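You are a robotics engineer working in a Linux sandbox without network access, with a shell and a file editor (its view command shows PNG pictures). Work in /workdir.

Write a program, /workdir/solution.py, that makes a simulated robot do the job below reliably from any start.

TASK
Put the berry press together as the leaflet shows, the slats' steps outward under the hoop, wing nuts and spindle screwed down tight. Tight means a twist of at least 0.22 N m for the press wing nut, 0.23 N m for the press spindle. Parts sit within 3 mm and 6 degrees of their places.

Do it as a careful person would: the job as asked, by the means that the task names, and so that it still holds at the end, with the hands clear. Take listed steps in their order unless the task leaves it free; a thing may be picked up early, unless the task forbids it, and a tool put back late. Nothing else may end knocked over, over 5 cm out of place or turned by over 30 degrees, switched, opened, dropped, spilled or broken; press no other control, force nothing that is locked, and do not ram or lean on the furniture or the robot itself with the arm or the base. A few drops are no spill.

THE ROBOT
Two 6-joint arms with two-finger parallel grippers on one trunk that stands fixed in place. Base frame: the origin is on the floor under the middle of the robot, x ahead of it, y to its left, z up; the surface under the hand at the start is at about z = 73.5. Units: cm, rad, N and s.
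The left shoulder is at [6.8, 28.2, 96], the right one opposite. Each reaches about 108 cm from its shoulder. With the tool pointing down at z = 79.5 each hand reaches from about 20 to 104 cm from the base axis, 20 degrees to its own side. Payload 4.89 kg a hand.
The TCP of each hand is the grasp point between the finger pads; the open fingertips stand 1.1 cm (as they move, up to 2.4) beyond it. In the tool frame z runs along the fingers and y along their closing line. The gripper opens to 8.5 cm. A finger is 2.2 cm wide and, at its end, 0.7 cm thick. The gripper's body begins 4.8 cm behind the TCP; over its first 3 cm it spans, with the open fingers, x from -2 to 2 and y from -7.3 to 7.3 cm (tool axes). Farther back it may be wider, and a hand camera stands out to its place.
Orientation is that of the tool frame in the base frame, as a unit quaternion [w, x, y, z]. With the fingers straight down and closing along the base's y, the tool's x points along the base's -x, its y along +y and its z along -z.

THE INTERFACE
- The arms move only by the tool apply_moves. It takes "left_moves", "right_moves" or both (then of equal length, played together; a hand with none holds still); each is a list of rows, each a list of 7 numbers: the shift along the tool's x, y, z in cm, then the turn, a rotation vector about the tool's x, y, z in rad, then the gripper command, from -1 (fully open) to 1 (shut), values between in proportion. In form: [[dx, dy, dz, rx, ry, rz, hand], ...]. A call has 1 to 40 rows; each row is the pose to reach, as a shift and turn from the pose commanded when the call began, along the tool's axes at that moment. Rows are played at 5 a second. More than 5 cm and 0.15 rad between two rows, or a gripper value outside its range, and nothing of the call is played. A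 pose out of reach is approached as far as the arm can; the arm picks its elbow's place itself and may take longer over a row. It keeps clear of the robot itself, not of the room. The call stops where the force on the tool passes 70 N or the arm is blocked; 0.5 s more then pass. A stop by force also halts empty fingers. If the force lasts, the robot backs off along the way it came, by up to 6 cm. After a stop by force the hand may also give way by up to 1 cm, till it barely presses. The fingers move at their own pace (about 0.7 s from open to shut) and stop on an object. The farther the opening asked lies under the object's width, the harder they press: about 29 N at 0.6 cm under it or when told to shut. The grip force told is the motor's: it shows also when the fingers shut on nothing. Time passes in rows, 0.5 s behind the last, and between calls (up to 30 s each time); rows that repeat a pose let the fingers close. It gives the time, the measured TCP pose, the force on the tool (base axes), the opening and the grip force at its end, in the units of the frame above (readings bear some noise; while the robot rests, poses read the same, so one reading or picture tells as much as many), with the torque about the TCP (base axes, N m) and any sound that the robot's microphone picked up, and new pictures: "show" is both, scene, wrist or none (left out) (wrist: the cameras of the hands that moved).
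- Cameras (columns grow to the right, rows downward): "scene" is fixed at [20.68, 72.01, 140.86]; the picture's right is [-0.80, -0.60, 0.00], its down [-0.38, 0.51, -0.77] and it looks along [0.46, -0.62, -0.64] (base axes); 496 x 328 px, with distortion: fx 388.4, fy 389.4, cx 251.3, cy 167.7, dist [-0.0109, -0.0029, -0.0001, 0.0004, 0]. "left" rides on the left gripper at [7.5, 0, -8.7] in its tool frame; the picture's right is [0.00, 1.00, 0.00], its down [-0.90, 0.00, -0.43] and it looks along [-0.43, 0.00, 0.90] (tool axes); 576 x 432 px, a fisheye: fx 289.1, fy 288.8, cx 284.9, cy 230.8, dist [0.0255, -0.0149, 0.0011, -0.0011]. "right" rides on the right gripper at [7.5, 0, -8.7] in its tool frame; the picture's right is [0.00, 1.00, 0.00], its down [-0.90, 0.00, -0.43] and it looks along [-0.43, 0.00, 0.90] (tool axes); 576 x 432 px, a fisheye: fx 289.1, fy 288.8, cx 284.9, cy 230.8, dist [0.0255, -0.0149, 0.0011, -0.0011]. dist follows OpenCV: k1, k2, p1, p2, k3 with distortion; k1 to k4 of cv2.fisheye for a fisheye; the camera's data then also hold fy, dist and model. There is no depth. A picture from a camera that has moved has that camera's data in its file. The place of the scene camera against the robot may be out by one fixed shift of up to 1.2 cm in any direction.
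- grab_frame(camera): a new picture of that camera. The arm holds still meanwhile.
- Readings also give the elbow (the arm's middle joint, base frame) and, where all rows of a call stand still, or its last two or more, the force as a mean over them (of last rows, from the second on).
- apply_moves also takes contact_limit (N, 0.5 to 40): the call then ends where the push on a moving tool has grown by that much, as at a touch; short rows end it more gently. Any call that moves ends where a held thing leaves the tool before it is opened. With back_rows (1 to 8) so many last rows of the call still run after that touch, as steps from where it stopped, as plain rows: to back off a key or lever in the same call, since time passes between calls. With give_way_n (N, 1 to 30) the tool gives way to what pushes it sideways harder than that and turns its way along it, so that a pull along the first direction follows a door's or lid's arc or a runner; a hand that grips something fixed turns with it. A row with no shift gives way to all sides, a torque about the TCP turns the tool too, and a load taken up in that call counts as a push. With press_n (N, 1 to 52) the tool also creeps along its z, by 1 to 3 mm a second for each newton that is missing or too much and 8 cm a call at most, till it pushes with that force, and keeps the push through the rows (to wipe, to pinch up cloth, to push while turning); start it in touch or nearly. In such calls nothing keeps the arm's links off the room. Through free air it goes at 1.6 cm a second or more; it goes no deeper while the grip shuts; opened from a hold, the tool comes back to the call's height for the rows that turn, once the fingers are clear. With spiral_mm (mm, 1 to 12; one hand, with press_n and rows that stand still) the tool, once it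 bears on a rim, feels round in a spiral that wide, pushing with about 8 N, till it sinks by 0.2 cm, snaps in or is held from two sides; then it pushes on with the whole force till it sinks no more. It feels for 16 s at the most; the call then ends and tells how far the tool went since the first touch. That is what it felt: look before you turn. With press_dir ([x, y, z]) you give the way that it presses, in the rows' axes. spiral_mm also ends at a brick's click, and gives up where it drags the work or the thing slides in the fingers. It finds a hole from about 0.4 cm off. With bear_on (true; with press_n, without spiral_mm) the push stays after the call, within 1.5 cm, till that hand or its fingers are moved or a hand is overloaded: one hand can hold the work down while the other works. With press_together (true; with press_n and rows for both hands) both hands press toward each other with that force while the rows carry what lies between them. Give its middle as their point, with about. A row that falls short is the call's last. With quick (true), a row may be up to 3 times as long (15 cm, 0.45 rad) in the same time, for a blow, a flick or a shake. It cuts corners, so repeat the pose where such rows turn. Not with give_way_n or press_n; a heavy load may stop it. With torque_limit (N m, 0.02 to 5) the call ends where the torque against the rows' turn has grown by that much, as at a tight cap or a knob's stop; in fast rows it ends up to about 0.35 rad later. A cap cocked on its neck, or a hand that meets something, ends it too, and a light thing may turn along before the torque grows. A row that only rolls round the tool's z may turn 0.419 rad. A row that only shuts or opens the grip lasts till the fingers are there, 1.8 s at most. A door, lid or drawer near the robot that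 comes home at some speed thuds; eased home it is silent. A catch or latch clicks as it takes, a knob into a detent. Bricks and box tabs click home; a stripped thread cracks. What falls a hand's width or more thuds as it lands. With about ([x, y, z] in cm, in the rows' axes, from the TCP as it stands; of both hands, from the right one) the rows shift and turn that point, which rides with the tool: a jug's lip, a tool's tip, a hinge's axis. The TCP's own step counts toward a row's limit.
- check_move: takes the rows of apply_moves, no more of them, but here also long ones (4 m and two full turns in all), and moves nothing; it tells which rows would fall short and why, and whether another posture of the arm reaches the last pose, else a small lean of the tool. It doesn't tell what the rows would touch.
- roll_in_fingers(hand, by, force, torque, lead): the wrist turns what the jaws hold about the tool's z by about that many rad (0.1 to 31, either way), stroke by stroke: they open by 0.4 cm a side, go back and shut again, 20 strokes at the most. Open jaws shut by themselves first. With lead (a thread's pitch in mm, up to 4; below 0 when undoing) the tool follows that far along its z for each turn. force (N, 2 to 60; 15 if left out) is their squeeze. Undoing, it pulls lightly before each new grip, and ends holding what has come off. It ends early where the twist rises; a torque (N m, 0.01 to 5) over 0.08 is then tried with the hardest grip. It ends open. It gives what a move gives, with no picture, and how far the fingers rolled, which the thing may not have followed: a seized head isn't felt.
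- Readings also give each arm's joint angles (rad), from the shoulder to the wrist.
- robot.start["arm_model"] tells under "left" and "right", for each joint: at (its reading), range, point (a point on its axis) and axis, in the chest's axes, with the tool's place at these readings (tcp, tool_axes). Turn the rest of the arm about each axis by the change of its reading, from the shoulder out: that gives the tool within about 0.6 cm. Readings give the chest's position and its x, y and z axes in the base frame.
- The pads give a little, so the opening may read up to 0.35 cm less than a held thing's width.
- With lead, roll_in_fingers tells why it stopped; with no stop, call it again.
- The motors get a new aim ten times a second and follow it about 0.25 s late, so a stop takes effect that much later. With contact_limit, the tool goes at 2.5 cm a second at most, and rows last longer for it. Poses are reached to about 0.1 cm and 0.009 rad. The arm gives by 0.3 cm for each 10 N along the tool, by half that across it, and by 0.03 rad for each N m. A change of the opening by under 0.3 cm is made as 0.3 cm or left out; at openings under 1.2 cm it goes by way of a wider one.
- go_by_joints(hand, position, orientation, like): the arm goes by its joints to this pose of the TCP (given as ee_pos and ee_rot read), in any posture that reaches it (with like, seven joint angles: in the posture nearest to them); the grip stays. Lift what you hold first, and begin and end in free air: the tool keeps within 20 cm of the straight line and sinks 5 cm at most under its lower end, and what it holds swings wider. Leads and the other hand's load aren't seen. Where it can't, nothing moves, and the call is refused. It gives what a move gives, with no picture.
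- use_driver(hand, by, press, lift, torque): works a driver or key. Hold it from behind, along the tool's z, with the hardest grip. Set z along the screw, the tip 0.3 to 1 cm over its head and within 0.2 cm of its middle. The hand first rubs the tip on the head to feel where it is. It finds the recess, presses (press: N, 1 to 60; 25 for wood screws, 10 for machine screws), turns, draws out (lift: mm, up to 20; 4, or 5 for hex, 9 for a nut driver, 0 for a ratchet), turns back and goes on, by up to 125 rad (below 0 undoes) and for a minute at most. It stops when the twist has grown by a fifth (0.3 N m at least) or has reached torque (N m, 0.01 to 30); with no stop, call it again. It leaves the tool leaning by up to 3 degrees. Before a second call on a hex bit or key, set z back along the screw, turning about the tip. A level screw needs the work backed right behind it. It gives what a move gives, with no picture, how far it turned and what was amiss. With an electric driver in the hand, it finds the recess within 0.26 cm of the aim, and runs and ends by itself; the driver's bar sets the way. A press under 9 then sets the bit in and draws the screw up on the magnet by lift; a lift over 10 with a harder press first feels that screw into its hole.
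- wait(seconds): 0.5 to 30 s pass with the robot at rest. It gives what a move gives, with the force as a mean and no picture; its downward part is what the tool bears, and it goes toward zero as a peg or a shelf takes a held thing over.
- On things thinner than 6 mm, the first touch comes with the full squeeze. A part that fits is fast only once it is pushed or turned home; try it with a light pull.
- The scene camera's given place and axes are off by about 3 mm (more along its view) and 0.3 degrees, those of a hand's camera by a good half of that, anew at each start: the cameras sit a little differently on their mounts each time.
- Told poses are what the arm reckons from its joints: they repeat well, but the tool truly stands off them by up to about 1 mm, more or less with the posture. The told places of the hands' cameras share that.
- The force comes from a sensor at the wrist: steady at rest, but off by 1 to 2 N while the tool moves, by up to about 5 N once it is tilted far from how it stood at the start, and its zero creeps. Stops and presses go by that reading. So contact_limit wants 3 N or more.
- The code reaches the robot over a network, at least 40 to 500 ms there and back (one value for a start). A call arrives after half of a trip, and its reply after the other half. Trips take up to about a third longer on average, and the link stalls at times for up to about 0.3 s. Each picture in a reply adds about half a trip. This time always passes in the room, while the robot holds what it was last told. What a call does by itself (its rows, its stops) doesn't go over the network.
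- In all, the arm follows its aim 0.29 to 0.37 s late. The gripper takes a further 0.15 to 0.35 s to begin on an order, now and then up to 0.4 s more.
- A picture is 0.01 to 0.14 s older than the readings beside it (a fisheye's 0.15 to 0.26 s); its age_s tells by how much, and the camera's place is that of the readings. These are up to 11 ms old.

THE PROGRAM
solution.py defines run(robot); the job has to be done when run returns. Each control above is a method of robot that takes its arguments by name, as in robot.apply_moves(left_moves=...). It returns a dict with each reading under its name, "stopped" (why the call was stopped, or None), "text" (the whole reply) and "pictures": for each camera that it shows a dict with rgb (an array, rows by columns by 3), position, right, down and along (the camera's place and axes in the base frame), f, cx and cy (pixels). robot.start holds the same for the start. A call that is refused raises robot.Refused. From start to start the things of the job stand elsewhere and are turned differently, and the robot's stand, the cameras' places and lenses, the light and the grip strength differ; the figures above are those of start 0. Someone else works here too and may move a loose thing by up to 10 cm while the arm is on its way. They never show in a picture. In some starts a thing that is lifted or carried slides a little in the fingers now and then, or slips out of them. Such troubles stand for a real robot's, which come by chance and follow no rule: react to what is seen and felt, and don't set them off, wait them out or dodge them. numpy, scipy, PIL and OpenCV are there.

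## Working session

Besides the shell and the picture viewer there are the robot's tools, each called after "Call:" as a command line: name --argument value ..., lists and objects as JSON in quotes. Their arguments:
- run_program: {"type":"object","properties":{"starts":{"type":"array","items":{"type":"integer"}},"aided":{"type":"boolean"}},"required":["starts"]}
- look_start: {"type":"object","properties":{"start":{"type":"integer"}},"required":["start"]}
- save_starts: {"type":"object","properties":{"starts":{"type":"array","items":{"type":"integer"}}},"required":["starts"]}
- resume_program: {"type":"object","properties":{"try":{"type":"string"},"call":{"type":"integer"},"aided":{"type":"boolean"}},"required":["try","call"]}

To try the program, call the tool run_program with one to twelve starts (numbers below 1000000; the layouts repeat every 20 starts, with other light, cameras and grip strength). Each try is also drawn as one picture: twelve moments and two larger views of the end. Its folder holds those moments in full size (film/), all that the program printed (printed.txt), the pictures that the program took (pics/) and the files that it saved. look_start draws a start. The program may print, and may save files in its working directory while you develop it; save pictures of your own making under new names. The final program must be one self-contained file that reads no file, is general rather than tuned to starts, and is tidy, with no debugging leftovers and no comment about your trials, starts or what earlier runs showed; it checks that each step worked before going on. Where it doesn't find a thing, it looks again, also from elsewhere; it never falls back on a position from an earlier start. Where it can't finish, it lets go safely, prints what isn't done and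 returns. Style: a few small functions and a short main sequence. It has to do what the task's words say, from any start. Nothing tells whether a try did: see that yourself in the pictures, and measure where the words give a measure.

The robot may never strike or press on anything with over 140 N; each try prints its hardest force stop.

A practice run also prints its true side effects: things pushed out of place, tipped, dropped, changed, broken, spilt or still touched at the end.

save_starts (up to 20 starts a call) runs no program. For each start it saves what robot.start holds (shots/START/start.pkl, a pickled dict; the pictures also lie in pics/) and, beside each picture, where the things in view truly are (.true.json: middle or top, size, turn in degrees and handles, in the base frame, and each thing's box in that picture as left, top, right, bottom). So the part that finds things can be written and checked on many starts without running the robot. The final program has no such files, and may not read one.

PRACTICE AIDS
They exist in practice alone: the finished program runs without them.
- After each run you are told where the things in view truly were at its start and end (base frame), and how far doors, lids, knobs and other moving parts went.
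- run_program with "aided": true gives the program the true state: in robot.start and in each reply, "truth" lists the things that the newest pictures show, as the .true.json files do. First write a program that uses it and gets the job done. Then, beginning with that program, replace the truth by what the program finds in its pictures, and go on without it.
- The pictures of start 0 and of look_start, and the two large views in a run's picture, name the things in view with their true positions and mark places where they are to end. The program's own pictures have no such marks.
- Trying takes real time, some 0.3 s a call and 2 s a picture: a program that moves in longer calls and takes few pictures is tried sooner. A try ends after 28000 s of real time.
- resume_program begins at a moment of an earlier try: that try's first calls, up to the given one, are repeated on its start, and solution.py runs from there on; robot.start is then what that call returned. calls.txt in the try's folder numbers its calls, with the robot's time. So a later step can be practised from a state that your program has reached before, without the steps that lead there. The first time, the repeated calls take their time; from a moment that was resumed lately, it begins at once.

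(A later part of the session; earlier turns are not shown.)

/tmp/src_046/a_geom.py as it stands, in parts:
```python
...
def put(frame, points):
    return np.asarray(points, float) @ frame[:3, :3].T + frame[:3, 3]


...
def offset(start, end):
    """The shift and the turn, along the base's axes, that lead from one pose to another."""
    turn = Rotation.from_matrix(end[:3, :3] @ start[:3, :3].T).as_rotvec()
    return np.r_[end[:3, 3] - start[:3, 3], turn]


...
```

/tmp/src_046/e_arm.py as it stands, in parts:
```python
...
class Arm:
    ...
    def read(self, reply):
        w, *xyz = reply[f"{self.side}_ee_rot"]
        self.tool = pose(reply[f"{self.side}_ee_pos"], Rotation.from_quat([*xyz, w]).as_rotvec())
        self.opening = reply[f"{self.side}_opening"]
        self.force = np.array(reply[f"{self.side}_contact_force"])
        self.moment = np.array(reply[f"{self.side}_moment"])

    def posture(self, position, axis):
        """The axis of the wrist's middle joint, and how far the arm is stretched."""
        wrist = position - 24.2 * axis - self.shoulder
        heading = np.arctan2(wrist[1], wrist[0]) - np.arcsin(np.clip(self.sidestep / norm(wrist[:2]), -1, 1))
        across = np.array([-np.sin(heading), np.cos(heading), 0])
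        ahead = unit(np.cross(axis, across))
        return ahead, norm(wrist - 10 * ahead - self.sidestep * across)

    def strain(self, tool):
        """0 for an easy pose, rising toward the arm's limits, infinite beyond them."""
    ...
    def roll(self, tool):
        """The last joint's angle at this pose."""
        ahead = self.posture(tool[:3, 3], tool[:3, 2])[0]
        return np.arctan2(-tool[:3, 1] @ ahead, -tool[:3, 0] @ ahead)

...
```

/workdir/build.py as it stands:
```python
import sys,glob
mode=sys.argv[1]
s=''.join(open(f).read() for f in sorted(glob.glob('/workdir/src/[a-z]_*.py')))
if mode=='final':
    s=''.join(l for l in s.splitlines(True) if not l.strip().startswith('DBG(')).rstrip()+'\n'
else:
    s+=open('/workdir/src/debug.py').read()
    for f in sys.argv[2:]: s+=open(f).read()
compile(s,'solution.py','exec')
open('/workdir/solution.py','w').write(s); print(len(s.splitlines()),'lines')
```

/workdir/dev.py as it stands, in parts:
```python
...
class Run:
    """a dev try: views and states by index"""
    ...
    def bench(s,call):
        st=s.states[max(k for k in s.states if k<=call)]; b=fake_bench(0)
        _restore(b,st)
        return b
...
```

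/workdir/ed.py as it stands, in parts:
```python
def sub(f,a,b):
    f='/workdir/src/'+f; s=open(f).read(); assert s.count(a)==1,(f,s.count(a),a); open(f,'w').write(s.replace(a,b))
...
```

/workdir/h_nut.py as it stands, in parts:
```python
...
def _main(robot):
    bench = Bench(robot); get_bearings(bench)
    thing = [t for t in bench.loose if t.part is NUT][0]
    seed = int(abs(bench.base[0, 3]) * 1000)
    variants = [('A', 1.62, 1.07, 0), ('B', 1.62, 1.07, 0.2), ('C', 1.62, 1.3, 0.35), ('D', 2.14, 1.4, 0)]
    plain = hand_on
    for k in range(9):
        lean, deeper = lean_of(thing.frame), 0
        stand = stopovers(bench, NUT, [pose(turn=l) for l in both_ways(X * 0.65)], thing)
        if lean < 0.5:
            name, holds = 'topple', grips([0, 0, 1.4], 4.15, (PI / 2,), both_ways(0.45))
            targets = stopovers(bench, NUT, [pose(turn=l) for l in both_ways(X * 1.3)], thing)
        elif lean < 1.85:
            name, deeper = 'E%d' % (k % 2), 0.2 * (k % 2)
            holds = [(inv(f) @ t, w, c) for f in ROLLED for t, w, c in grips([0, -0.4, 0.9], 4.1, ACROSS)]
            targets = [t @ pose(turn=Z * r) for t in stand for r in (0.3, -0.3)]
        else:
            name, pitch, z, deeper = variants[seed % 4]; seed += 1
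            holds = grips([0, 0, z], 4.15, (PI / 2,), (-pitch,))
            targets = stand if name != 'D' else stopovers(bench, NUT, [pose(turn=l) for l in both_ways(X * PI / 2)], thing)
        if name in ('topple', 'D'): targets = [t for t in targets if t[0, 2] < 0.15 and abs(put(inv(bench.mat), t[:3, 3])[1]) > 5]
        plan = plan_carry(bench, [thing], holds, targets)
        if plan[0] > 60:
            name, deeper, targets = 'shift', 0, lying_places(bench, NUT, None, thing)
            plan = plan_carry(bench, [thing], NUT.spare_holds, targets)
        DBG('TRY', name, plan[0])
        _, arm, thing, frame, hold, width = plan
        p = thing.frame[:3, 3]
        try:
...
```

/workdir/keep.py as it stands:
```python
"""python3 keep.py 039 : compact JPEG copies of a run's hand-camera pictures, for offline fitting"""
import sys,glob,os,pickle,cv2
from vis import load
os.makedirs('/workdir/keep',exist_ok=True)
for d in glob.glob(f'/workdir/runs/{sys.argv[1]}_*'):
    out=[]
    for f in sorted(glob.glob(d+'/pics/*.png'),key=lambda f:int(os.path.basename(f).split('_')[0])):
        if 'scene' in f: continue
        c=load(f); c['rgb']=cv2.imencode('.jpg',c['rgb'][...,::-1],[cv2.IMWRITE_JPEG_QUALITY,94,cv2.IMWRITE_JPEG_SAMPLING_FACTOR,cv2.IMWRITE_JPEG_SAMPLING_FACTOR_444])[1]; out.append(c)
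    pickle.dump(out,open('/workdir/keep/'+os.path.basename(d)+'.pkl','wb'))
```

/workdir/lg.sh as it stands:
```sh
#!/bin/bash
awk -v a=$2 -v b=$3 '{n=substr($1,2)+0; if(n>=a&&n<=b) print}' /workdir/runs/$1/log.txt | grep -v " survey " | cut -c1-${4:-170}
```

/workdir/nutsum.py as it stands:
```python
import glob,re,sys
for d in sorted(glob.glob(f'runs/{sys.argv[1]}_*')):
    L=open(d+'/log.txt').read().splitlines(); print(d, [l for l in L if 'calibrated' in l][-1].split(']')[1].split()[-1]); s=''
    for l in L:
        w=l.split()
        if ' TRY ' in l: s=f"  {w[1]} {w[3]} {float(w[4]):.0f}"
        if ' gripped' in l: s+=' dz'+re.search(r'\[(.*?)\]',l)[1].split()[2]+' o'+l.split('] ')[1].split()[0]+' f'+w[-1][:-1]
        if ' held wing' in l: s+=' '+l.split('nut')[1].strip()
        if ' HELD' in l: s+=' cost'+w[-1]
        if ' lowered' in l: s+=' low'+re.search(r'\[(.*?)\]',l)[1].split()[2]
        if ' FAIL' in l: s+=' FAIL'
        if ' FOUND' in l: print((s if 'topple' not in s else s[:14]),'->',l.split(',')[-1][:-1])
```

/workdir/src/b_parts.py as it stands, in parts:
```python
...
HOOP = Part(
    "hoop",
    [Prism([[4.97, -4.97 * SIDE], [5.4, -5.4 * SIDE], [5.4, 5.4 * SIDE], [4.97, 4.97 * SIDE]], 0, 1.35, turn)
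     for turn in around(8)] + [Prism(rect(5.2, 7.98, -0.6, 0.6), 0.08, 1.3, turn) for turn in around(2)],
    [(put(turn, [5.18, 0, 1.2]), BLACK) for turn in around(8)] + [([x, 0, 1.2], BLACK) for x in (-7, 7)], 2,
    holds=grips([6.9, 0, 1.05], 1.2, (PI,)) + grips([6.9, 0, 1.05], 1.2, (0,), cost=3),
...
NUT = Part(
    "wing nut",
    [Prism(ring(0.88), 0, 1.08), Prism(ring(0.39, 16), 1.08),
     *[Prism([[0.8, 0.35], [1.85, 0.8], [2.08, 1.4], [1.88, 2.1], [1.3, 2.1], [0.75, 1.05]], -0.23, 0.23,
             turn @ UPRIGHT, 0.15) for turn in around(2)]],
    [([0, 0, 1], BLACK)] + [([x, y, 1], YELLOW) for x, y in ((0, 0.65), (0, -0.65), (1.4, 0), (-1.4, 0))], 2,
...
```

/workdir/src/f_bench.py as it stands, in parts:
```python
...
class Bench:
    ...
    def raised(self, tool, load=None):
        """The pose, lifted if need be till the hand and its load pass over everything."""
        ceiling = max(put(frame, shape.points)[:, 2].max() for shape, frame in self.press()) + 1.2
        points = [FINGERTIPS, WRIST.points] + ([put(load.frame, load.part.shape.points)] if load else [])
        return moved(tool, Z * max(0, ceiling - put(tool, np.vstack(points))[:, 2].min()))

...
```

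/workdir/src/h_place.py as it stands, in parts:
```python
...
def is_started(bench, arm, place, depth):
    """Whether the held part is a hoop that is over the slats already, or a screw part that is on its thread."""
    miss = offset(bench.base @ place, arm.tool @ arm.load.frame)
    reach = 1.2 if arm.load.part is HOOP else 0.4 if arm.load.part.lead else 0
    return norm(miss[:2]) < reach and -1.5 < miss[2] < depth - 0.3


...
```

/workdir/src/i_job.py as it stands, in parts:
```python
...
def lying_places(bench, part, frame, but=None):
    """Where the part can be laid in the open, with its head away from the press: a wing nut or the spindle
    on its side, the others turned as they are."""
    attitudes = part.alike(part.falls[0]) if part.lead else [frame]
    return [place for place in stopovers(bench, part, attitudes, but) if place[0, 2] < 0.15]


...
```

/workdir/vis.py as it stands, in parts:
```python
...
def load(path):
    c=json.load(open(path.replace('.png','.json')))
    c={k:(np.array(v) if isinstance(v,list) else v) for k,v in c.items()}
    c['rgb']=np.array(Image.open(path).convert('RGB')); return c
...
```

```bash
cd /workdir; python3 keep.py 050; for s in 24 25 28; do echo $s; grep "DROPPED\|RECOV\|LOST\|TROUBLE\|PLAN.*False\|SHOVE\| at \|set down.*" runs/050_start$s/log.txt | grep -v "set down.* -\?0\. -\?0\.\]$" | cut -d' ' -f2- | cut -c1-100; done
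```

```text
24
v21 TEXT ['left hand out of reach, approached as far as the arm can: row 34 (row 34: joint 3 at its 
v21 TROUBLE (setup) the left arm fell short of its goal
v21 DROPPED wing nut roll
v33 RECOVERED wing nut 0
v36 DROPPED wing nut drop
v48 RECOVERED wing nut 0
v51 TEXT ['left hand out of reach, approached as far as the arm can: row 28 (row 28: joint 3 at its 
v51 TROUBLE (setup) the left arm fell short of its goal
v51 DROPPED wing nut roll
v63 RECOVERED wing nut 0
v66 DROPPED plunger drop
v78 RECOVERED plunger 0
25
v21 TEXT ['left hand out of reach, approached as far as the arm can: row 21 (row 21: joint 3 at its 
v21 TROUBLE (setup) the left arm fell short of its goal
v21 DROPPED wing nut roll
v30 at spindle [-4.34 -39.12 3.26]r[-18.8 6. 115.1] 0.54
v33 RECOVERED wing nut 0
v36 DROPPED wing nut drop
v45 at spindle [-4.39 -39.14 3.25]r[-18.9 5.2 115.1] 0.54
v48 RECOVERED wing nut 0
v51 TROUBLE (setup) the left arm fell short of its goal
v51 DROPPED wing nut roll
v63 RECOVERED wing nut 0
v66 DROPPED plunger drop
v75 at spindle [-4.42 -39.22 3.57]r[-19.2 4.7 117.7] 0.53
v78 RECOVERED plunger 0
28
v21 TROUBLE (setup) the left arm fell short of its goal
v21 DROPPED wing nut roll
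v33 RECOVERED wing nut 0
v36 DROPPED wing nut drop
v45 at spindle [0.21 -40.81 2.65]r[-25.4 7.3 110.7] 0.55
v48 RECOVERED wing nut 0
v51 TEXT ['left hand out of reach, approached as far as the arm can: row 21 (row 21: joint 3 at its 
v51 TROUBLE (setup) the left arm fell short of its goal
v51 DROPPED wing nut roll
v60 at spindle [0.3 -40.83 2.64]r[-25.6 7.6 110.7] 0.55
v63 RECOVERED wing nut 0
v66 DROPPED plunger drop
v75 at spindle [0.25 -40.84 2.61]r[-25.6 7.7 110.5] 0.53
v78 RECOVERED plunger 0
```

```bash
cd /workdir && grep -h "out of reach" runs/050_*/log.txt | cut -c1-330 | head -4; grep -l "out of reach" runs/04*/log.txt; for s in 24 25 28; do c=$(grep -m1 "TROUBLE" runs/050_start$s/log.txt | cut -d' ' -f1); grep "^$c " runs/050_start$s/calls_log.txt | cut -c1-120; done; python3 - <<'E'
import pickle,numpy as np
np.set_printoptions(precision=2,suppress=True)
S=pickle.load(open('shots/0/start.pkl','rb'))
for s in ('left','right'):
    m=S['arm_model'][s]
    for k in m: print(s,k,np.array(m[k]).round(2).tolist())
E
```

```text
c53 v21 TEXT ['left hand out of reach, approached as far as the arm can: row 34 (row 34: joint 3 at its end (1 is at the shoulder); short by 0.3 cm and 0.122 rad)']
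c155 v51 TEXT ['left hand out of reach, approached as far as the arm can: row 28 (row 28: joint 3 at its end (1 is at the shoulder); short by 0.9 cm and 0.157 rad)']
c51 v21 TEXT ['left hand out of reach, approached as far as the arm can: row 21 (row 21: joint 3 at its end (1 is at the shoulder); short by 0.3 cm and 0.07 rad)']
c153 v51 TEXT ['left hand out of reach, approached as far as the arm can: row 14 (row 14: the arm is stretched; short by 1.6 cm and 0.122 rad)']
runs/046_start27/log.txt
c53 t207.6 apply_moves left n40 {} p[49.02, -24.92, 102.68] q1.389 f[0.0, 0.9, 2.8] m[-0.07, -0.24, 0.07] o4.17 g20.4 
c51 t175.0 apply_moves left n40 {} p[61.54, -8.9, 102.54] q-0.735 f[-4.8, -0.1, -0.6] m[-0.05, -0.22, -0.42] o4.14 g42.2
c53 t220.9 apply_moves left n40 {} p[66.93, -23.86, 101.99] q-1.239 f[2.1, -1.9, 0.6] m[-0.02, 0.14, 0.19] o4.16 g43.9 
left at [-0.06, -0.08, 0.0, 1.77, 1.69, 1.57, -0.06]
left range [[-2.97, 2.97], [-1.66, 1.95], [0.0, 0.0], [0.03, 2.86], [-1.15, 4.76], [-2.97, 2.97], [-3.05, 3.05]]
left point [[6.0, 42.0, 0.0], [6.83, 28.23, 0.0], [6.83, 28.23, 0.0], [2.78, 41.1, 42.37], [41.61, 43.45, 37.56], [42.38, 30.77, 37.56], [52.37, 31.36, 27.57]]
left axis [[0.0, 0.0, -1.0], [-0.06, 1.0, 0.0], [0.0, 0.0, 0.0], [-0.06, 1.0, 0.0], [0.06, -1.0, 0.0], [1.0, 0.06, 0.0], [-0.0, 0.0, 1.0]]Traceback (most recent call last):
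  File "<stdin>", line 6, in <module>
numpy._core._exceptions._UFuncOutputCastingError: Cannot cast ufunc 'multiply' output from dtype('float64') to dtype('bool') with casting rule 'same_kind'
```

```bash
cd /workdir && grep -h -B3 -A2 "out of reach" runs/046_start27/log.txt | cut -c1-250; cat > /tmp/t.py <<'E'
exec(open('dev.py').read())
for d,c in (('050_start24',53),('050_start24',155),('050_start25',51),('050_start25',153),('050_start28',53)):
    R=Run('runs/'+d); b=R.bench(c-1); a=b.arms[0]; e=R.bench(c).arms[0].aim
    f=lambda t:(t[:3,3].round(0),t[:3,2].round(2),round(a.posture(t[:3,3],t[:3,2])[1],1),round(a.roll(t),2),round(a.strain(t),1))
    print(d,*f(a.aim),'| up',*f(b.raised(a.aim,a.load)),'| end',*f(e))
E
python3 - < /tmp/t.py; grep -h "^c53 " runs/050_start28/log.txt | cut -c1-300
```

```text
c632 v131 miss [0.06 -0. 0.07]d[0.2 0.7 -0.2] lag [-0.11 0.06 -0.06]d[-0.2 -0.7 0.4]
c634 v131 lowered [-0.08 0.02 3.49]d[-0.3 -0.4 0.3] [0.4 1.4 1.6] [-0.19 0.05 0.05]
c636 v131 lowered [-0.09 0.17 3.47]d[-0. -0.7 0.2] [0.7 2.1 1.3] [-0.14 0. 0.05]
c637 v131 TEXT ['left hand out of reach, approached as far as the arm can: row 1 (row 1: joint 3 at its end (1 is at the shoulder); short by 0.5 cm and 0.017 rad)']
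c638 v131 TEXT ['left hand out of reach, approached as far as the arm can: row 2 (row 2: joint 3 at its end (1 is at the shoulder); short by 0.5 cm and 0.017 rad)']
c638 v131 lowered [-0.37 0.18 3.47]d[-0.3 -0.6 0.3] [-0.4 1.7 5.9] [-0.16 0.13 0.04]
c639 v131 TEXT ['left hand out of reach, approached as far as the arm can: row 1 (row 1: joint 3 at its end (1 is at the shoulder); short by 0.7 cm and 0.017 rad)']
c640 v131 TEXT ['left hand out of reach, approached as far as the arm can: row 2 (row 2: joint 3 at its end (1 is at the shoulder); short by 0.6 cm and 0.017 rad)']
c640 v131 lowered [-0.5 0.06 3.45]d[-0.6 -0.5 0.2] [0. 0.6 8.9] [-0.3 0.25 0.05]
c641 v131 TEXT ['left hand out of reach, approached as far as the arm can: row 1 (row 1: joint 3 at its end (1 is at the shoulder); short by 0.6 cm and 0.017 rad)']
c642 v131 TEXT ['left hand out of reach, approached as far as the arm can: row 2 (row 2: joint 3 at its end (1 is at the shoulder); short by 0.5 cm and 0.017 rad)']
c642 v131 lowered [-0.45 -0.1 3.37]d[-1. -0.4 0.4] [-0.5 -2.4 10.7] [-0.35 0.34 0.01]
c643 v131 TEXT ['left hand out of reach, approached as far as the arm can: row 1 (row 1: joint 3 at its end (1 is at the shoulder); short by 0.4 cm and 0.017 rad)']
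c644 v131 lowered [-0.19 -0.14 3.36]d[-0.1 -1. 0.] [0.6 0.5 1.8] [-0.12 0.11 0.01]
c646 v131 lowered [-0.05 0.06 3.35]d[-0.5 -0.2 0.2] [0.5 0.5 1.8] [-0.09 0.04 0.02]
--
c654 v131 lowered [-0.07 -0.02 2.53]d[-0.3 0.3 0.1] [0.9 0.8 1.] [-0.09 0.1 0.03]
c654 v131 TROUBLE the spindle does not go into its place
c654 v131 set down spindle 0.43 [72.48 -3.44 86.8]r[-157.4 0. -0.]
c655 v131 TEXT ['left hand out of reach, approached as far as the arm can: row 1 (row 1: joint 3 at its end (1 is at the shoulder); short by 1.7 cm and 0.0 rad)']
c655 v131 TROUBLE the left arm fell short of its goal
c655 v131 set down spindle 0.43 [72.48 -3.44 86.8]r[-157.4 0. -0.]
c656 v131 TEXT ['left hand out of reach, approached as far as the arm can: row 1 (row 1: joint 3 at its end (1 is at the shoulder); short by 0.9 cm and 0.0 rad)']
c656 v131 TROUBLE the left arm fell short of its goal
c656 v131 set down spindle 0.43 [72.48 -3.44 86.8]r[-157.4 0. -0.]
050_start24 [ 50. -26. 100.] [-0.18 -0.6  -0.78] 64.8 1.64 0.1 | up [ 50. -26. 100.] [-0.18 -0.6  -0.78] 64.8 1.64 0.1 | end [ 49. -25. 103.] [-0.53 -0.07 -0.84] 81.7 1.39 inf
050_start24 [47.  2. 80.] [-0.49 -0.48 -0.73] 49.4 0.9 0.0 | up [47.  2. 94.] [-0.49 -0.48 -0.73] 53.1 0.9 0.0 | end [ 46.  -8. 102.] [-0.92  0.2  -0.35] 81.7 0.7 inf
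050_start25 [ 67. -12.  80.] [ 0.58  0.35 -0.73] 66.6 -1.94 0.1 | up [ 67. -12.  94.] [ 0.58  0.35 -0.73] 68.0 -1.94 0.1 | end [ 62.  -9. 103.] [ 0.49  0.86 -0.12] 81.7 -0.74 inf
050_start25 [56. 15. 80.] [ 0.    0.68 -0.73] 56.4 -0.91 0.0 | up [56. 15. 94.] [ 0.    0.68 -0.73] 59.6 -0.91 0.0 | end [ 56.   3. 104.] [-0.01  1.    0.03] 81.5 -0.09 inf
050_start28 [ 68. -26. 101.] [ 0.83  0.33 -0.45] 77.3 -1.5 inf | up [ 68. -26. 101.] [ 0.83  0.33 -0.45] 77.3 -1.5 inf | end [ 67. -24. 102.] [ 0.81  0.52 -0.27] 78.5 -1.24 inf
c53 v21 TEXT ["left hand out of reach, approached as far as the arm can: row 19 (row 19: the arm would meet the robot's body; short by 0.3 cm and 0.052 rad)"]
c53 v21 TROUBLE (setup) the left arm fell short of its goal
c53 v21 DROPPED wing nut roll
c53 v21 set down wing nut -0.24 [61.04 11.47 74.3]r[45. 0. 0.]
```

```bash
cd /workdir && cat > /tmp/t.py <<'E'
exec(open('dev.py').read())
R=Run('runs/046_start27')
for c in (620,625,630,634,636,637,639,644,654,655,656,657,658,660):
    b=R.bench(c); a=b.arms[0]
    f=lambda t:(t[:3,3].round(1),t[:3,2].round(2),round(a.posture(t[:3,3],t[:3,2])[1],1),round(a.roll(t),2),round(a.strain(t),1))
    print(c,*f(a.aim))
E
python3 - < /tmp/t.py; ./lg.sh 046_start27 515 535 200 | grep -v TEXT | cut -c1-170
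```

```text
620 [73.  -3.5 98.5] [-0.24 -0.12 -0.96] 78.5 0.0 0.0
625 [72.6 -3.  98.5] [-0.24 -0.12 -0.96] 77.9 -0.0 0.0
630 [ 72.8  -3.3 100.5] [-0.24 -0.12 -0.96] 78.9 0.0 0.2
634 [72.9 -3.3 98.5] [-0.35 -0.05 -0.94] 81.7 0.02 inf
636 [72.6 -3.7 98.5] [-0.34 -0.05 -0.94] 81.6 0.03 inf
637 [72.6 -3.7 98.5] [-0.34 -0.05 -0.94] 81.7 0.02 inf
639 [72.8 -3.6 98.5] [-0.34 -0.05 -0.94] 81.7 0.02 inf
644 [73.1 -3.2 98.4] [-0.34 -0.05 -0.94] 81.7 0.02 inf
654 [72.5 -3.6 97.5] [-0.36 -0.05 -0.93] 81.5 0.02 inf
655 [72.5 -3.6 98.7] [-0.35 -0.05 -0.94] 81.6 0.02 inf
656 [72.4 -3.5 99.4] [-0.35 -0.05 -0.94] 81.6 0.02 inf
657 [ 72.8  -3.  100.3] [-0.22 -0.28 -0.93] 76.0 0.75 0.0
658 [ 72.8  -3.  100.3] [-0.22 -0.28 -0.93] 76.0 0.75 0.0
660 [72.5 -3.1 99.6] [-0.17 -0.25 -0.95] 74.6 0.78 0.0
c517 v118 base [-0.12 0. 0.]d[-0. -0. 0.5] 0.77
c517 v118 sight spindle left [72.2 -3.16 87.24]r[140.7 -4. -1.4] [-0.3 0.41 0.45]d[3.7 2.1 5.8] 0.59
c520 v118 gripped [0.01 0.01 0.]d[-0. 0.3 -0.3] 1.60 [0.9 1.2 1.6]
c522 v119 held spindle [-0.47 0. -0.02]d[-0.2 -6.3 -4.2] 0.45 1.60
c524 v120 held spindle [0.6 0.17 -0.32]d[-0.8 3.5 3.5] 0.53 1.60
c524 v120 base [-0.04 -0.02 -0.]d[0. 0. 0.1] 0.81
c524 v120 miss [-0.33 0.55 -2.13]d[2.9 1.8 3.8] lag [0.08 -0.02 0.01]d[0. 0.1 -0.]
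c526 v121 held spindle [0. -0.01 0.]d[-0. 0. -0.] 0.57 1.60
c526 v121 base [0.02 -0.01 -0.]d[0. 0. -0.1] 0.77
c526 v121 miss [0.02 -0.07 -0.05]d[-0.1 -0.2 -0.1] lag [0.03 0.04 0.06]d[0.1 0.2 -0.]
c528 v121 lowered [0.06 0.03 5.56]d[-0.1 0.1 0.] [1.2 -0.1 1.6] [0.01 0.01 -0.02]
c530 v121 lowered [-0.1 -0.11 5.53]d[-0.1 0.1 0.] [1.7 -1.2 0.8] [0.06 0.13 -0.02]
c532 v121 lowered [0.01 0.05 5.54]d[0.1 -0.3 -0.3] [0.9 -0.7 1.8] [0.02 0.05 -0.02]
c534 v121 lowered [0.11 0.14 5.51]d[-0.1 -0.2 0.2] [1.7 -0.2 0.6] [-0.05 0.14 -0.02]
```

```bash
cd /workdir && cat > /tmp/e.py <<'E'
exec(open('/workdir/ed.py').read())
sub('h_place.py','''    miss = offset(bench.base @ place, arm.tool @ arm.load.frame)
    reach = 1.2 if arm.load.part is HOOP else 0.4 if arm.load.part.lead else 0
''','''    part = arm.load.part
    miss = put(arm.tool @ arm.load.frame, part.shape.heart) - put(bench.base @ place, part.shape.heart)
    reach = 1.2 if part is HOOP else 0.4 if part.lead else 0
''')
E
python3 /tmp/e.py
python3 - <<'E'
s=open('/workdir/h_nut.py').read()
a=s.index("            name, deeper = 'E%d'"); b=s.index("        else:\n            name, pitch")
s=s[:a]+"""            seed += 1
            name, holds = 'HS' if seed % 2 else 'HL', NUT.spare_holds[2:]
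            targets = stand if name == 'HS' else lying_places(bench, NUT, None, thing)
"""+s[b:]
s=s.replace("variants[seed % 4]; seed += 1","variants[3]").replace("range(9)","range(11)")
open('/workdir/h_nut2.py','w').write(s)
E
python3 build.py dev h_nut2.py
```

```text
1588 lines
```

Call:
run_program --starts '[24,25,28,30]' --aided true

```text
start 24: the program ran to its end; ended at 872 s after 315 calls; force stops 0; side effects: none; picture: runs/051_start24/film.png
truly, at the start (base frame, cm): berry press base middle [61.4, -8.5, 82.5], turned -90.0 degrees; basket slat middle [62.5, 31.0, 78.6], turned 180.0 degrees; basket slat middle [62.5, 24.2, 78.6], turned 180.0 degrees; basket slat middle [62.5, 17.4, 78.6], turned 180.0 degrees; basket slat middle [62.5, 10.6, 78.6], turned 180.0 degrees; basket slat middle [70.0, 31.0, 78.6], turned 180.0 degrees; basket slat middle [70.0, 24.2, 78.6], turned 180.0 degrees; basket slat middle [70.0, 17.4, 78.6], turned 180.0 degrees; basket slat middle [70.0, 10.6, 78.6], turned 180.0 degrees; basket hoop middle [50.0, 20.5, 75.9], turned 0.0 degrees; pressing plunger middle [68.0, -31.0, 77.5], turned -90.0 degrees; press pillar middle [69.5, -40.5, 79.4], turned -90.0 degrees; press pillar middle [69.5, -47.5, 79.4], turned -90.0 degrees; press beam middle [44.0, -32.6, 76.5], turned 100.0 degrees; press wing nut middle [51.6, -42.8, 75.4], turned -103.0 degrees; press wing nut middle [51.9, -30.4, 75.4], turned -8.0 degrees
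truly, at the end (base frame, cm): berry press base middle [61.4, -8.5, 82.5], turned -90.0 degrees; basket slat middle [62.5, 31.0, 78.6], turned 180.0 degrees; basket slat middle [62.5, 24.2, 78.6], turned 180.0 degrees; basket slat middle [62.5, 17.4, 78.6], turned 180.0 degrees; basket slat middle [62.5, 10.6, 78.6], turned 180.0 degrees; basket slat middle [70.0, 31.0, 78.6], turned 180.0 degrees; basket slat middle [70.0, 24.2, 78.6], turned 180.0 degrees; basket slat middle [70.0, 17.4, 78.6], turned 180.0 degrees; basket slat middle [70.0, 10.6, 78.6], turned 180.0 degrees; basket hoop middle [50.0, 20.5, 75.9], turned 0.0 degrees; pressing plunger middle [68.0, -31.0, 77.5], turned -90.0 degrees; press pillar middle [69.5, -40.5, 79.4], turned -90.0 degrees; press pillar middle [69.5, -47.5, 79.4], turned -90.0 degrees; press beam middle [44.0, -32.6, 76.5], turned 100.0 degrees; press wing nut middle [51.6, -42.8, 75.4], turned -103.0 degrees; press wing nut middle [45.9, 2.1, 75.3], turned 2.0 degrees

start 25: the program ran to its end; ended at 709 s after 292 calls; force stops 0; side effects: none; picture: runs/051_start25/film.png
truly, at the start (base frame, cm): berry press base middle [71.3, 5.3, 82.5], turned -90.0 degrees; basket slat middle [72.6, 44.8, 78.6], turned 180.0 degrees; basket slat middle [72.6, 38.0, 78.6], turned 180.0 degrees; basket slat middle [72.5, 31.2, 78.6], turned 180.0 degrees; basket slat middle [72.5, 24.4, 78.6], turned 180.0 degrees; basket slat middle [80.1, 44.8, 78.6], turned 180.0 degrees; basket slat middle [80.1, 38.0, 78.6], turned 180.0 degrees; basket slat middle [80.0, 31.2, 78.6], turned 180.0 degrees; basket slat middle [80.0, 24.4, 78.6], turned 180.0 degrees; basket hoop middle [62.5, 39.6, 75.5], turned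 170.0 degrees; pressing plunger middle [78.3, -13.9, 77.5], turned -84.0 degrees; press pillar middle [79.3, -26.7, 79.4], turned -90.0 degrees; press pillar middle [79.3, -33.7, 79.4], turned -90.0 degrees; press beam middle [54.3, -24.6, 76.6], turned 109.0 degrees; press wing nut middle [74.1, -22.7, 75.4], turned 138.0 degrees; press wing nut middle [67.4, -11.1, 75.4], turned -59.0 degrees
truly, at the end (base frame, cm): berry press base middle [71.3, 5.3, 82.5], turned -90.0 degrees; basket slat middle [72.6, 44.8, 78.6], turned 180.0 degrees; basket slat middle [72.6, 38.0, 78.6], turned 180.0 degrees; basket slat middle [72.5, 31.2, 78.6], turned 180.0 degrees; basket slat middle [72.5, 24.4, 78.6], turned 180.0 degrees; basket slat middle [80.1, 44.8, 78.6], turned 180.0 degrees; basket slat middle [80.1, 38.0, 78.6], turned 180.0 degrees; basket slat middle [80.0, 31.2, 78.6], turned 180.0 degrees; basket slat middle [80.0, 24.4, 78.6], turned 180.0 degrees; basket hoop middle [62.5, 39.6, 75.5], turned 170.0 degrees; pressing plunger middle [78.3, -13.9, 77.5], turned -84.0 degrees; press pillar middle [79.3, -26.7, 79.4], turned -90.0 degrees; press pillar middle [79.3, -33.7, 79.4], turned -90.0 degrees; press beam middle [54.3, -24.6, 76.6], turned 109.0 degrees; press wing nut middle [74.1, -22.7, 75.4], turned 138.0 degrees; press wing nut middle [56.2, -4.6, 75.3], turned -180.0 degrees

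start 28: the program ran to its end; ended at 921 s after 307 calls; force stops 0; side effects: none; picture: runs/051_start28/film.png
truly, at the start (base frame, cm): berry press base middle [76.4, 1.5, 82.5], turned -90.0 degrees; basket slat middle [77.5, 41.0, 78.6], turned 180.0 degrees; basket slat middle [77.5, 34.2, 78.6], turned 180.0 degrees; basket slat middle [77.5, 27.4, 78.6], turned 180.0 degrees; basket slat middle [77.5, 20.6, 78.6], turned 180.0 degrees; basket slat middle [85.0, 41.0, 78.6], turned 180.0 degrees; basket slat middle [85.0, 34.2, 78.6], turned 180.0 degrees; basket slat middle [85.0, 27.4, 78.6], turned 180.0 degrees; basket slat middle [85.0, 20.6, 78.6], turned 180.0 degrees; basket hoop middle [65.7, 32.8, 75.9], turned 149.0 degrees; pressing plunger middle [83.0, -21.0, 77.5], turned -90.0 degrees; press pillar middle [84.5, -30.5, 79.4], turned -90.0 degrees; press pillar middle [84.5, -37.5, 79.4], turned -90.0 degrees; press beam middle [61.4, -31.2, 76.6], turned -69.0 degrees; press wing nut middle [72.1, -34.5, 75.4], turned -102.0 degrees; press wing nut middle [80.0, -35.1, 75.4], turned 82.0 degrees
truly, at the end (base frame, cm): berry press base middle [76.4, 1.5, 82.5], turned -90.0 degrees; basket slat middle [77.5, 41.0, 78.6], turned 180.0 degrees; basket slat middle [77.5, 34.2, 78.6], turned 180.0 degrees; basket slat middle [77.5, 27.4, 78.6], turned 180.0 degrees; basket slat middle [77.5, 20.6, 78.6], turned 180.0 degrees; basket slat middle [85.0, 41.0, 78.6], turned 180.0 degrees; basket slat middle [85.0, 34.2, 78.6], turned 180.0 degrees; basket hoop middle [65.7, 32.8, 75.9], turned 149.0 degrees; pressing plunger middle [83.0, -21.0, 77.5], turned -90.0 degrees; press pillar middle [84.5, -30.5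, 79.4], turned -90.0 degrees; press pillar middle [84.5, -37.5, 79.4], turned -90.0 degrees; press beam middle [61.4, -31.2, 76.6], turned -69.0 degrees; press wing nut middle [72.1, -34.5, 75.4], turned -102.0 degrees; press wing nut middle [60.8, -8.7, 75.3], turned 179.0 degrees; press spindle middle [75.9, -42.7, 75.1], turned -26.0 degrees; berry press board middle [73.0, 1.5, 75.2], turned -90.0 degrees

start 30: the program ran to its end; ended at 809 s after 304 calls; force stops 0; side effects: none; picture: runs/051_start30/film.png
truly, at the start (base frame, cm): berry press base middle [71.7, 5.9, 82.5], turned -89.0 degrees; basket slat middle [72.2, 45.4, 78.6], turned -179.0 degrees; basket slat middle [72.3, 38.6, 78.6], turned -179.0 degrees; basket slat middle [72.4, 31.8, 78.6], turned -179.0 degrees; basket slat middle [72.5, 25.0, 78.6], turned -179.0 degrees; basket slat middle [79.7, 45.5, 78.6], turned -179.0 degrees; basket slat middle [79.8, 38.7, 78.6], turned -179.0 degrees; basket slat middle [79.9, 32.0, 78.6], turned -179.0 degrees; basket slat middle [80.0, 25.2, 78.6], turned -179.0 degrees; basket hoop middle [61.0, 35.0, 75.9], turned 99.0 degrees; pressing plunger middle [77.3, -13.2, 77.5], turned 54.0 degrees; press pillar middle [80.4, -25.9, 79.4], turned -89.0 degrees; press pillar middle [80.5, -32.9, 79.4], turned -89.0 degrees; press beam middle [57.1, -33.1, 76.2], turned 116.0 degrees; press wing nut middle [71.0, -26.8, 75.4], turned -66.0 degrees; press wing nut middle [62.4, -10.8, 75.4], turned -165.0 degrees
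truly, at the end (base frame, cm): berry press base middle [71.7, 5.9, 82.5], turned -89.0 degrees; basket slat middle [72.2, 45.4, 78.6], turned -179.0 degrees; basket slat middle [72.3, 38.6, 78.6], turned -179.0 degrees; basket slat middle [72.4, 31.8, 78.6], turned -179.0 degrees; basket slat middle [72.5, 25.0, 78.6], turned -179.0 degrees; basket slat middle [79.7, 45.5, 78.6], turned -179.0 degrees; basket slat middle [79.8, 38.7, 78.6], turned -179.0 degrees; basket slat middle [79.9, 32.0, 78.6], turned -179.0 degrees; basket slat middle [80.0, 25.2, 78.6], turned -179.0 degrees; basket hoop middle [61.0, 35.0, 75.9], turned 99.0 degrees; pressing plunger middle [77.3, -13.2, 77.5], turned 54.0 degrees; press pillar middle [80.4, -26.0, 79.4], turned -89.0 degrees; press pillar middle [80.5, -32.9, 79.4], turned -89.0 degrees; press beam middle [57.1, -33.2, 76.2], turned 116.0 degrees; press wing nut middle [71.0, -26.8, 75.4], turned -66.0 degrees; press wing nut middle [56.3, -4.3, 75.3], turned 1.0 degrees
```

```bash
cd /workdir && python3 keep.py 051; python3 nutsum.py 051 | head -60; cat h_nut2.py; wc -l src/*.py
```

```text
runs/051_start24 0.1
  v18 topple 7 ->  123
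  v24 D 13 dz-0.04 o4.21 f0.4 [-0. -0.02 -0.03]d[0.1 0.1 -1.] 0.68 4.21 cost4.02 low0.22 ->  90
  v31 HS 8 dz0. o1.72 f0.9 [-0.04 -0.02 0.06]d[-0.1 5.5 -1.6] 0.47 1.72 cost5.68 low0.54 low0.54 ->  123
  v38 D 13 dz-0.03 o4.21 f0.7 [0.05 -0.01 -0.]d[0.1 0.4 0.3] 0.65 4.21 cost4.00 low0.16 ->  90
  v45 HL 6 dz0.03 o1.76 f1.7 [0.01 0.02 -0.09]d[-1.7 -6.5 -1.9] 0.60 1.76 cost4.02 low0.69 low0.69 ->  90
  v52 HS 8 dz-0.01 o1.79 f0.2 [-0.06 -0.04 0.07]d[0.8 -1.1 2.3] 0.56 1.79 cost5.72 low0.64 low0.64 ->  123
  v59 D 13 dz0. o4.21 f0.3 [-0.02 -0.01 -0.]d[1.3 -0.3 0.4] 0.64 4.21 cost4.04 low0.16 ->  90
  v66 HL 6 dz0.02 o1.76 f2.4 [0.02 -0.03 0.02]d[1.4 -6.2 -0.4] 0.59 1.76 cost4.21 low0.73 low0.74 ->  90
  v73 HS 8 dz0.01 o1.76 f0.5 [0.01 -0.02 0.01]d[-1.4 1. -0.7] 0.53 1.76 cost5.89 low0.61 low0.59 ->  123
  v80 D 13 dz0.04 o4.21 f0.6 FAIL ->  90
  v86 HL 6 dz-0.04 o1.76 f0.6 [-0.11 -0.02 0.04]d[1. 1.7 0.6] 0.54 1.76 cost4.26 low0.72 low0.72 ->  90
runs/051_start25 -0.
  v18 topple 7 ->  123
  v24 D 13 dz0.11 o4.22 f0.6 [-0.06 0.02 0.14]d[-1.7 -0.4 -0.7] 0.55 4.22 cost4.05 low-0.11 ->  90
  v31 HS 8 dz0.02 o1.82 f1.3 [0.12 0. 0.01]d[0.4 -4.7 2.2] 0.54 1.79 cost5.69 low0.61 low0.62 ->  123
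  v38 D 13 dz0.08 o4.22 f0.8 [-0.02 0.01 0.09]d[-0.6 -0. -0.3] 0.61 4.22 cost4.03 FAIL ->  123
  v45 D 13 dz-0.01 o4.22 f0.6 [0.04 0.01 0.02]d[-1. 0.7 -0.] 0.61 4.22 cost3.98 low0.03 ->  90
  v52 HL 6 dz-0.06 o1.75 f1.7 [-0.12 -0. -0.03]d[1.9 -5.1 -1.8] 0.57 1.75 cost4.03 low0.86 low0.86 ->  90
  v59 HS 8 dz-0.03 o1.75 f0.5 [-0.05 0.03 0.16]d[-0.5 1. -0.2] 0.55 1.75 cost5.71 low0.57 low0.56 ->  123
  v66 D 13 dz0.01 o4.22 f2.9 [-0.15 0. 0.22]d[-0.7 1. -0.1] 0.60 4.22 cost3.97 low-0.14 ->  90
  v73 HL 6 dz0.04 o1.79 f3.3 [0.28 0.01 -0.08]d[2. -4.2 6.3] 0.59 1.79 cost4.05 low0.81 low0.82 ->  90
  v80 HS 8 dz0. o1.79 f1.3 [0.01 0.01 0.]d[0.2 -0.9 -2.2] 0.58 1.79 cost5.83 low0.73 low0.73 ->  123
  v87 D 13 dz-0.04 o4.22 f0.3 [-0.08 -0.01 0.05]d[0.6 0.6 0.3] 0.55 4.22 cost3.99 low0.04 ->  90
runs/051_start28 -0.
  v18 topple 1 ->  123
  v24 D 13 dz0.11 o4.19 f2.6 [0.01 -0.01 -0.07]d[0.5 -3.2 0.4] 0.56 4.19 cost4.22 low0.1 ->  90
  v31 HL 6 dz0.1 o1.82 f1.1 [-0.07 0.01 0.02]d[0.6 0.7 -0.1] 0.55 1.82 cost4.24 low0.77 low0.78 ->  90
  v38 HS 8 dz-0.06 o1.79 f2.4 [0.08 0. 0.12]d[0.8 -1.2 0.1] 0.57 1.79 cost5.90 low0.67 low0.68 ->  123
  v45 D 13 dz-0.03 o4.19 f-0.1 [-0.01 -0. -0.01]d[-0. -0. 0.] 0.65 4.19 cost4.02 low0.18 ->  90
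  v52 HL 6 dz0.03 o1.82 f1.1 [0.02 -0.02 0.01]d[1.5 -1.1 1.5] 0.58 1.82 cost4.14 low0.8 low0.81 ->  90
  v59 HS 8 dz0.07 o1.82 f2.5 [-0. 0. -0.]d[0. -0. -0.] 0.49 1.82 cost5.79 low0.63 low0.63 ->  123
  v66 D 13 dz-0.01 o4.19 f1.1 [-0.01 0.03 0.04]d[-0.3 0.6 -0.9] 0.65 4.19 cost3.99 low0.17 ->  90
  v73 HL 6 dz0.02 o1.82 f1.5 [0. 0.03 0.08]d[-0.4 -1.9 -1.8] 0.58 1.82 cost4.32 low0.79 low0.79 ->  90
  v80 HS 8 dz0.06 o1.79 f1.3 [0.1 -0. 0.03]d[0.1 -3.8 1.6] 0.56 1.79 cost5.68 low0.61 low0.62 ->  123
  v87 D 13 dz0.01 o4.19 f0.2 [0.04 0.01 0.03]d[0.1 0.7 -0.5] 0.65 4.19 cost3.98 low0.15 ->  90
runs/051_start30 0.
  v18 topple 7 ->  123
  v24 D 13 dz0. o4.20 f0. [-0.03 -0. -0.06]d[1.6 -2.4 0.2] 0.63 4.20 cost4.18 low0.13 ->  90
  v31 HS 8 dz0. o1.80 f0.5 [0.08 -0.02 -0.01]d[1. -1.2 0.7] 0.55 1.80 cost5.90 low0.6 low0.6 ->  123
  v38 D 13 dz-0.02 o4.20 f0.7 [0.01 -0. 0.08]d[-1.8 -2.6 -0.1] 0.63 4.20 cost4.20 FAIL ->  90
  v45 HL 6 dz0.02 o1.84 f1.2 [-0.05 0.01 -0.01]d[0.8 -0.9 0.9] 0.61 1.84 cost4.20 low0.82 low0.82 ->  90
  v52 HS 8 dz0. o1.80 f1.4 [0.15 -0.01 0.07]d[0.2 -1. 1.8] 0.54 1.80 cost5.81 low0.56 low0.56 ->  123
  v59 D 13 dz0.01 o4.20 f2.6 [-0.06 0.02 -0.02]d[-1. -3.4 -0.6] 0.67 4.20 cost4.25 low0.07 ->  90
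  v66 HL 6 dz0.07 o1.76 f2.2 [0.03 0.03 0.]d[-2. -5. 0.8] 0.59 1.76 cost4.28 FAIL ->  90
  v73 HS 8 dz0.08 o1.88 f2.2 [0.28 0.03 -0.01]d[-0.3 -0.8 6.7] 0.55 1.84 cost5.71 low0.6 low0.6 ->  123
  v80 D 13 dz0.01 o4.20 f0.4 [-0.01 0.01 0.06]d[-0.5 -1.4 -0.3] 0.60 4.20 cost4.12 FAIL ->  123
  v87 D 13 dz0.05 o4.20 f0. [-0.01 -0.01 -0.04]d[-0.8 -3.3 1.6] 0.63 4.20 cost4.24 low0.14 ->  90

def _truth(bench, p):
    T = [t for t in _N['truth'] or [] if 'nut' in t['name']]
    t = min(T, key=lambda t: norm(np.array(t['centre']) - p)) if T else None
    return t and (t['centre'], t['yaw'], t['tilt'])

ROLLED = [lying(X * PI / 2, 1, 0.86) @ pose(turn=Z * r) for r in (0.3, -0.3)]
def _find(bench, p):
    arm = bench.nearer_arm(p); p = np.r_[p[:2], bench.mat[2, 3]]
    views = [bench.look_from(arm, p + Z * 18, r) for r in (-1.2, 1.2)]
    found = detect(NUT, [np.eye(4), NUT.falls[0], *ROLLED], (views, p, (7, 7)), 1, bench.bodies())
    DBG('FOUND', *(found[0] if found else ()), _truth(bench, p))
    t = Thing(NUT, found[0][0]); t.views += views; bench.loose.append(t); return t

def _main(robot):
    bench = Bench(robot); get_bearings(bench)
    thing = [t for t in bench.loose if t.part is NUT][0]
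    seed = int(abs(bench.base[0, 3]) * 1000)
    variants = [('A', 1.62, 1.07, 0), ('B', 1.62, 1.07, 0.2), ('C', 1.62, 1.3, 0.35), ('D', 2.14, 1.4, 0)]
    plain = hand_on
    for k in range(11):
        lean, deeper = lean_of(thing.frame), 0
        stand = stopovers(bench, NUT, [pose(turn=l) for l in both_ways(X * 0.65)], thing)
        if lean < 0.5:
            name, holds = 'topple', grips([0, 0, 1.4], 4.15, (PI / 2,), both_ways(0.45))
            targets = stopovers(bench, NUT, [pose(turn=l) for l in both_ways(X * 1.3)], thing)
        elif lean < 1.85:
            seed += 1
            name, holds = 'HS' if seed % 2 else 'HL', NUT.spare_holds[2:]
            targets = stand if name == 'HS' else lying_places(bench, NUT, None, thing)
        else:
            name, pitch, z, deeper = variants[3]
            holds = grips([0, 0, z], 4.15, (PI / 2,), (-pitch,))
            targets = stand if name != 'D' else stopovers(bench, NUT, [pose(turn=l) for l in both_ways(X * PI / 2)], thing)
        if name in ('topple', 'D'): targets = [t for t in targets if t[0, 2] < 0.15 and abs(put(inv(bench.mat), t[:3, 3])[1]) > 5]
        plan = plan_carry(bench, [thing], holds, targets)
        if plan[0] > 60:
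            name, deeper, targets = 'shift', 0, lying_places(bench, NUT, None, thing)
            plan = plan_carry(bench, [thing], NUT.spare_holds, targets)
        DBG('TRY', name, plan[0])
        _, arm, thing, frame, hold, width = plan
        p = thing.frame[:3, 3]
        try:
            sight(bench, arm, thing, frame, hold, width)
            globals()['hand_on'] = lambda *a: moved(plain(*a), -Z * deeper)
            grasp(bench, arm, thing, hold, width)
            arm.look()
            lift(bench, arm)
            cost, target = best_target(bench, arm, arm.load, arm.opening, targets, bench.bodies())
            DBG('HELD', name, cost)
            if cost == np.inf: target = best_target(bench, arm, Thing(NUT, inv(hold)), arm.opening, targets, bench.bodies())[1]
            seat = target @ inv(arm.load.frame); p = target[:3, 3]
            bench.travel(arm, moved(seat, Z * 2))
            any(lower(arm, seat, -1, force) < 0.3 for force in (3, 4))
        except Trouble as e:
            DBG('FAIL', name, e)
        globals()['hand_on'] = plain
        let_go(arm)
        if thing in bench.loose: bench.loose.remove(thing)
        thing = _find(bench, p)
  177 src/a_geom.py
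  143 src/b_parts.py
  151 src/c_vision.py
  132 src/d_find.py
   60 src/debug.py
  117 src/e_arm.py
  207 src/f_bench.py
  134 src/g_pick.py
  198 src/h_place.py
  209 src/i_job.py
   30 src/lib0.py
 1558 total
```

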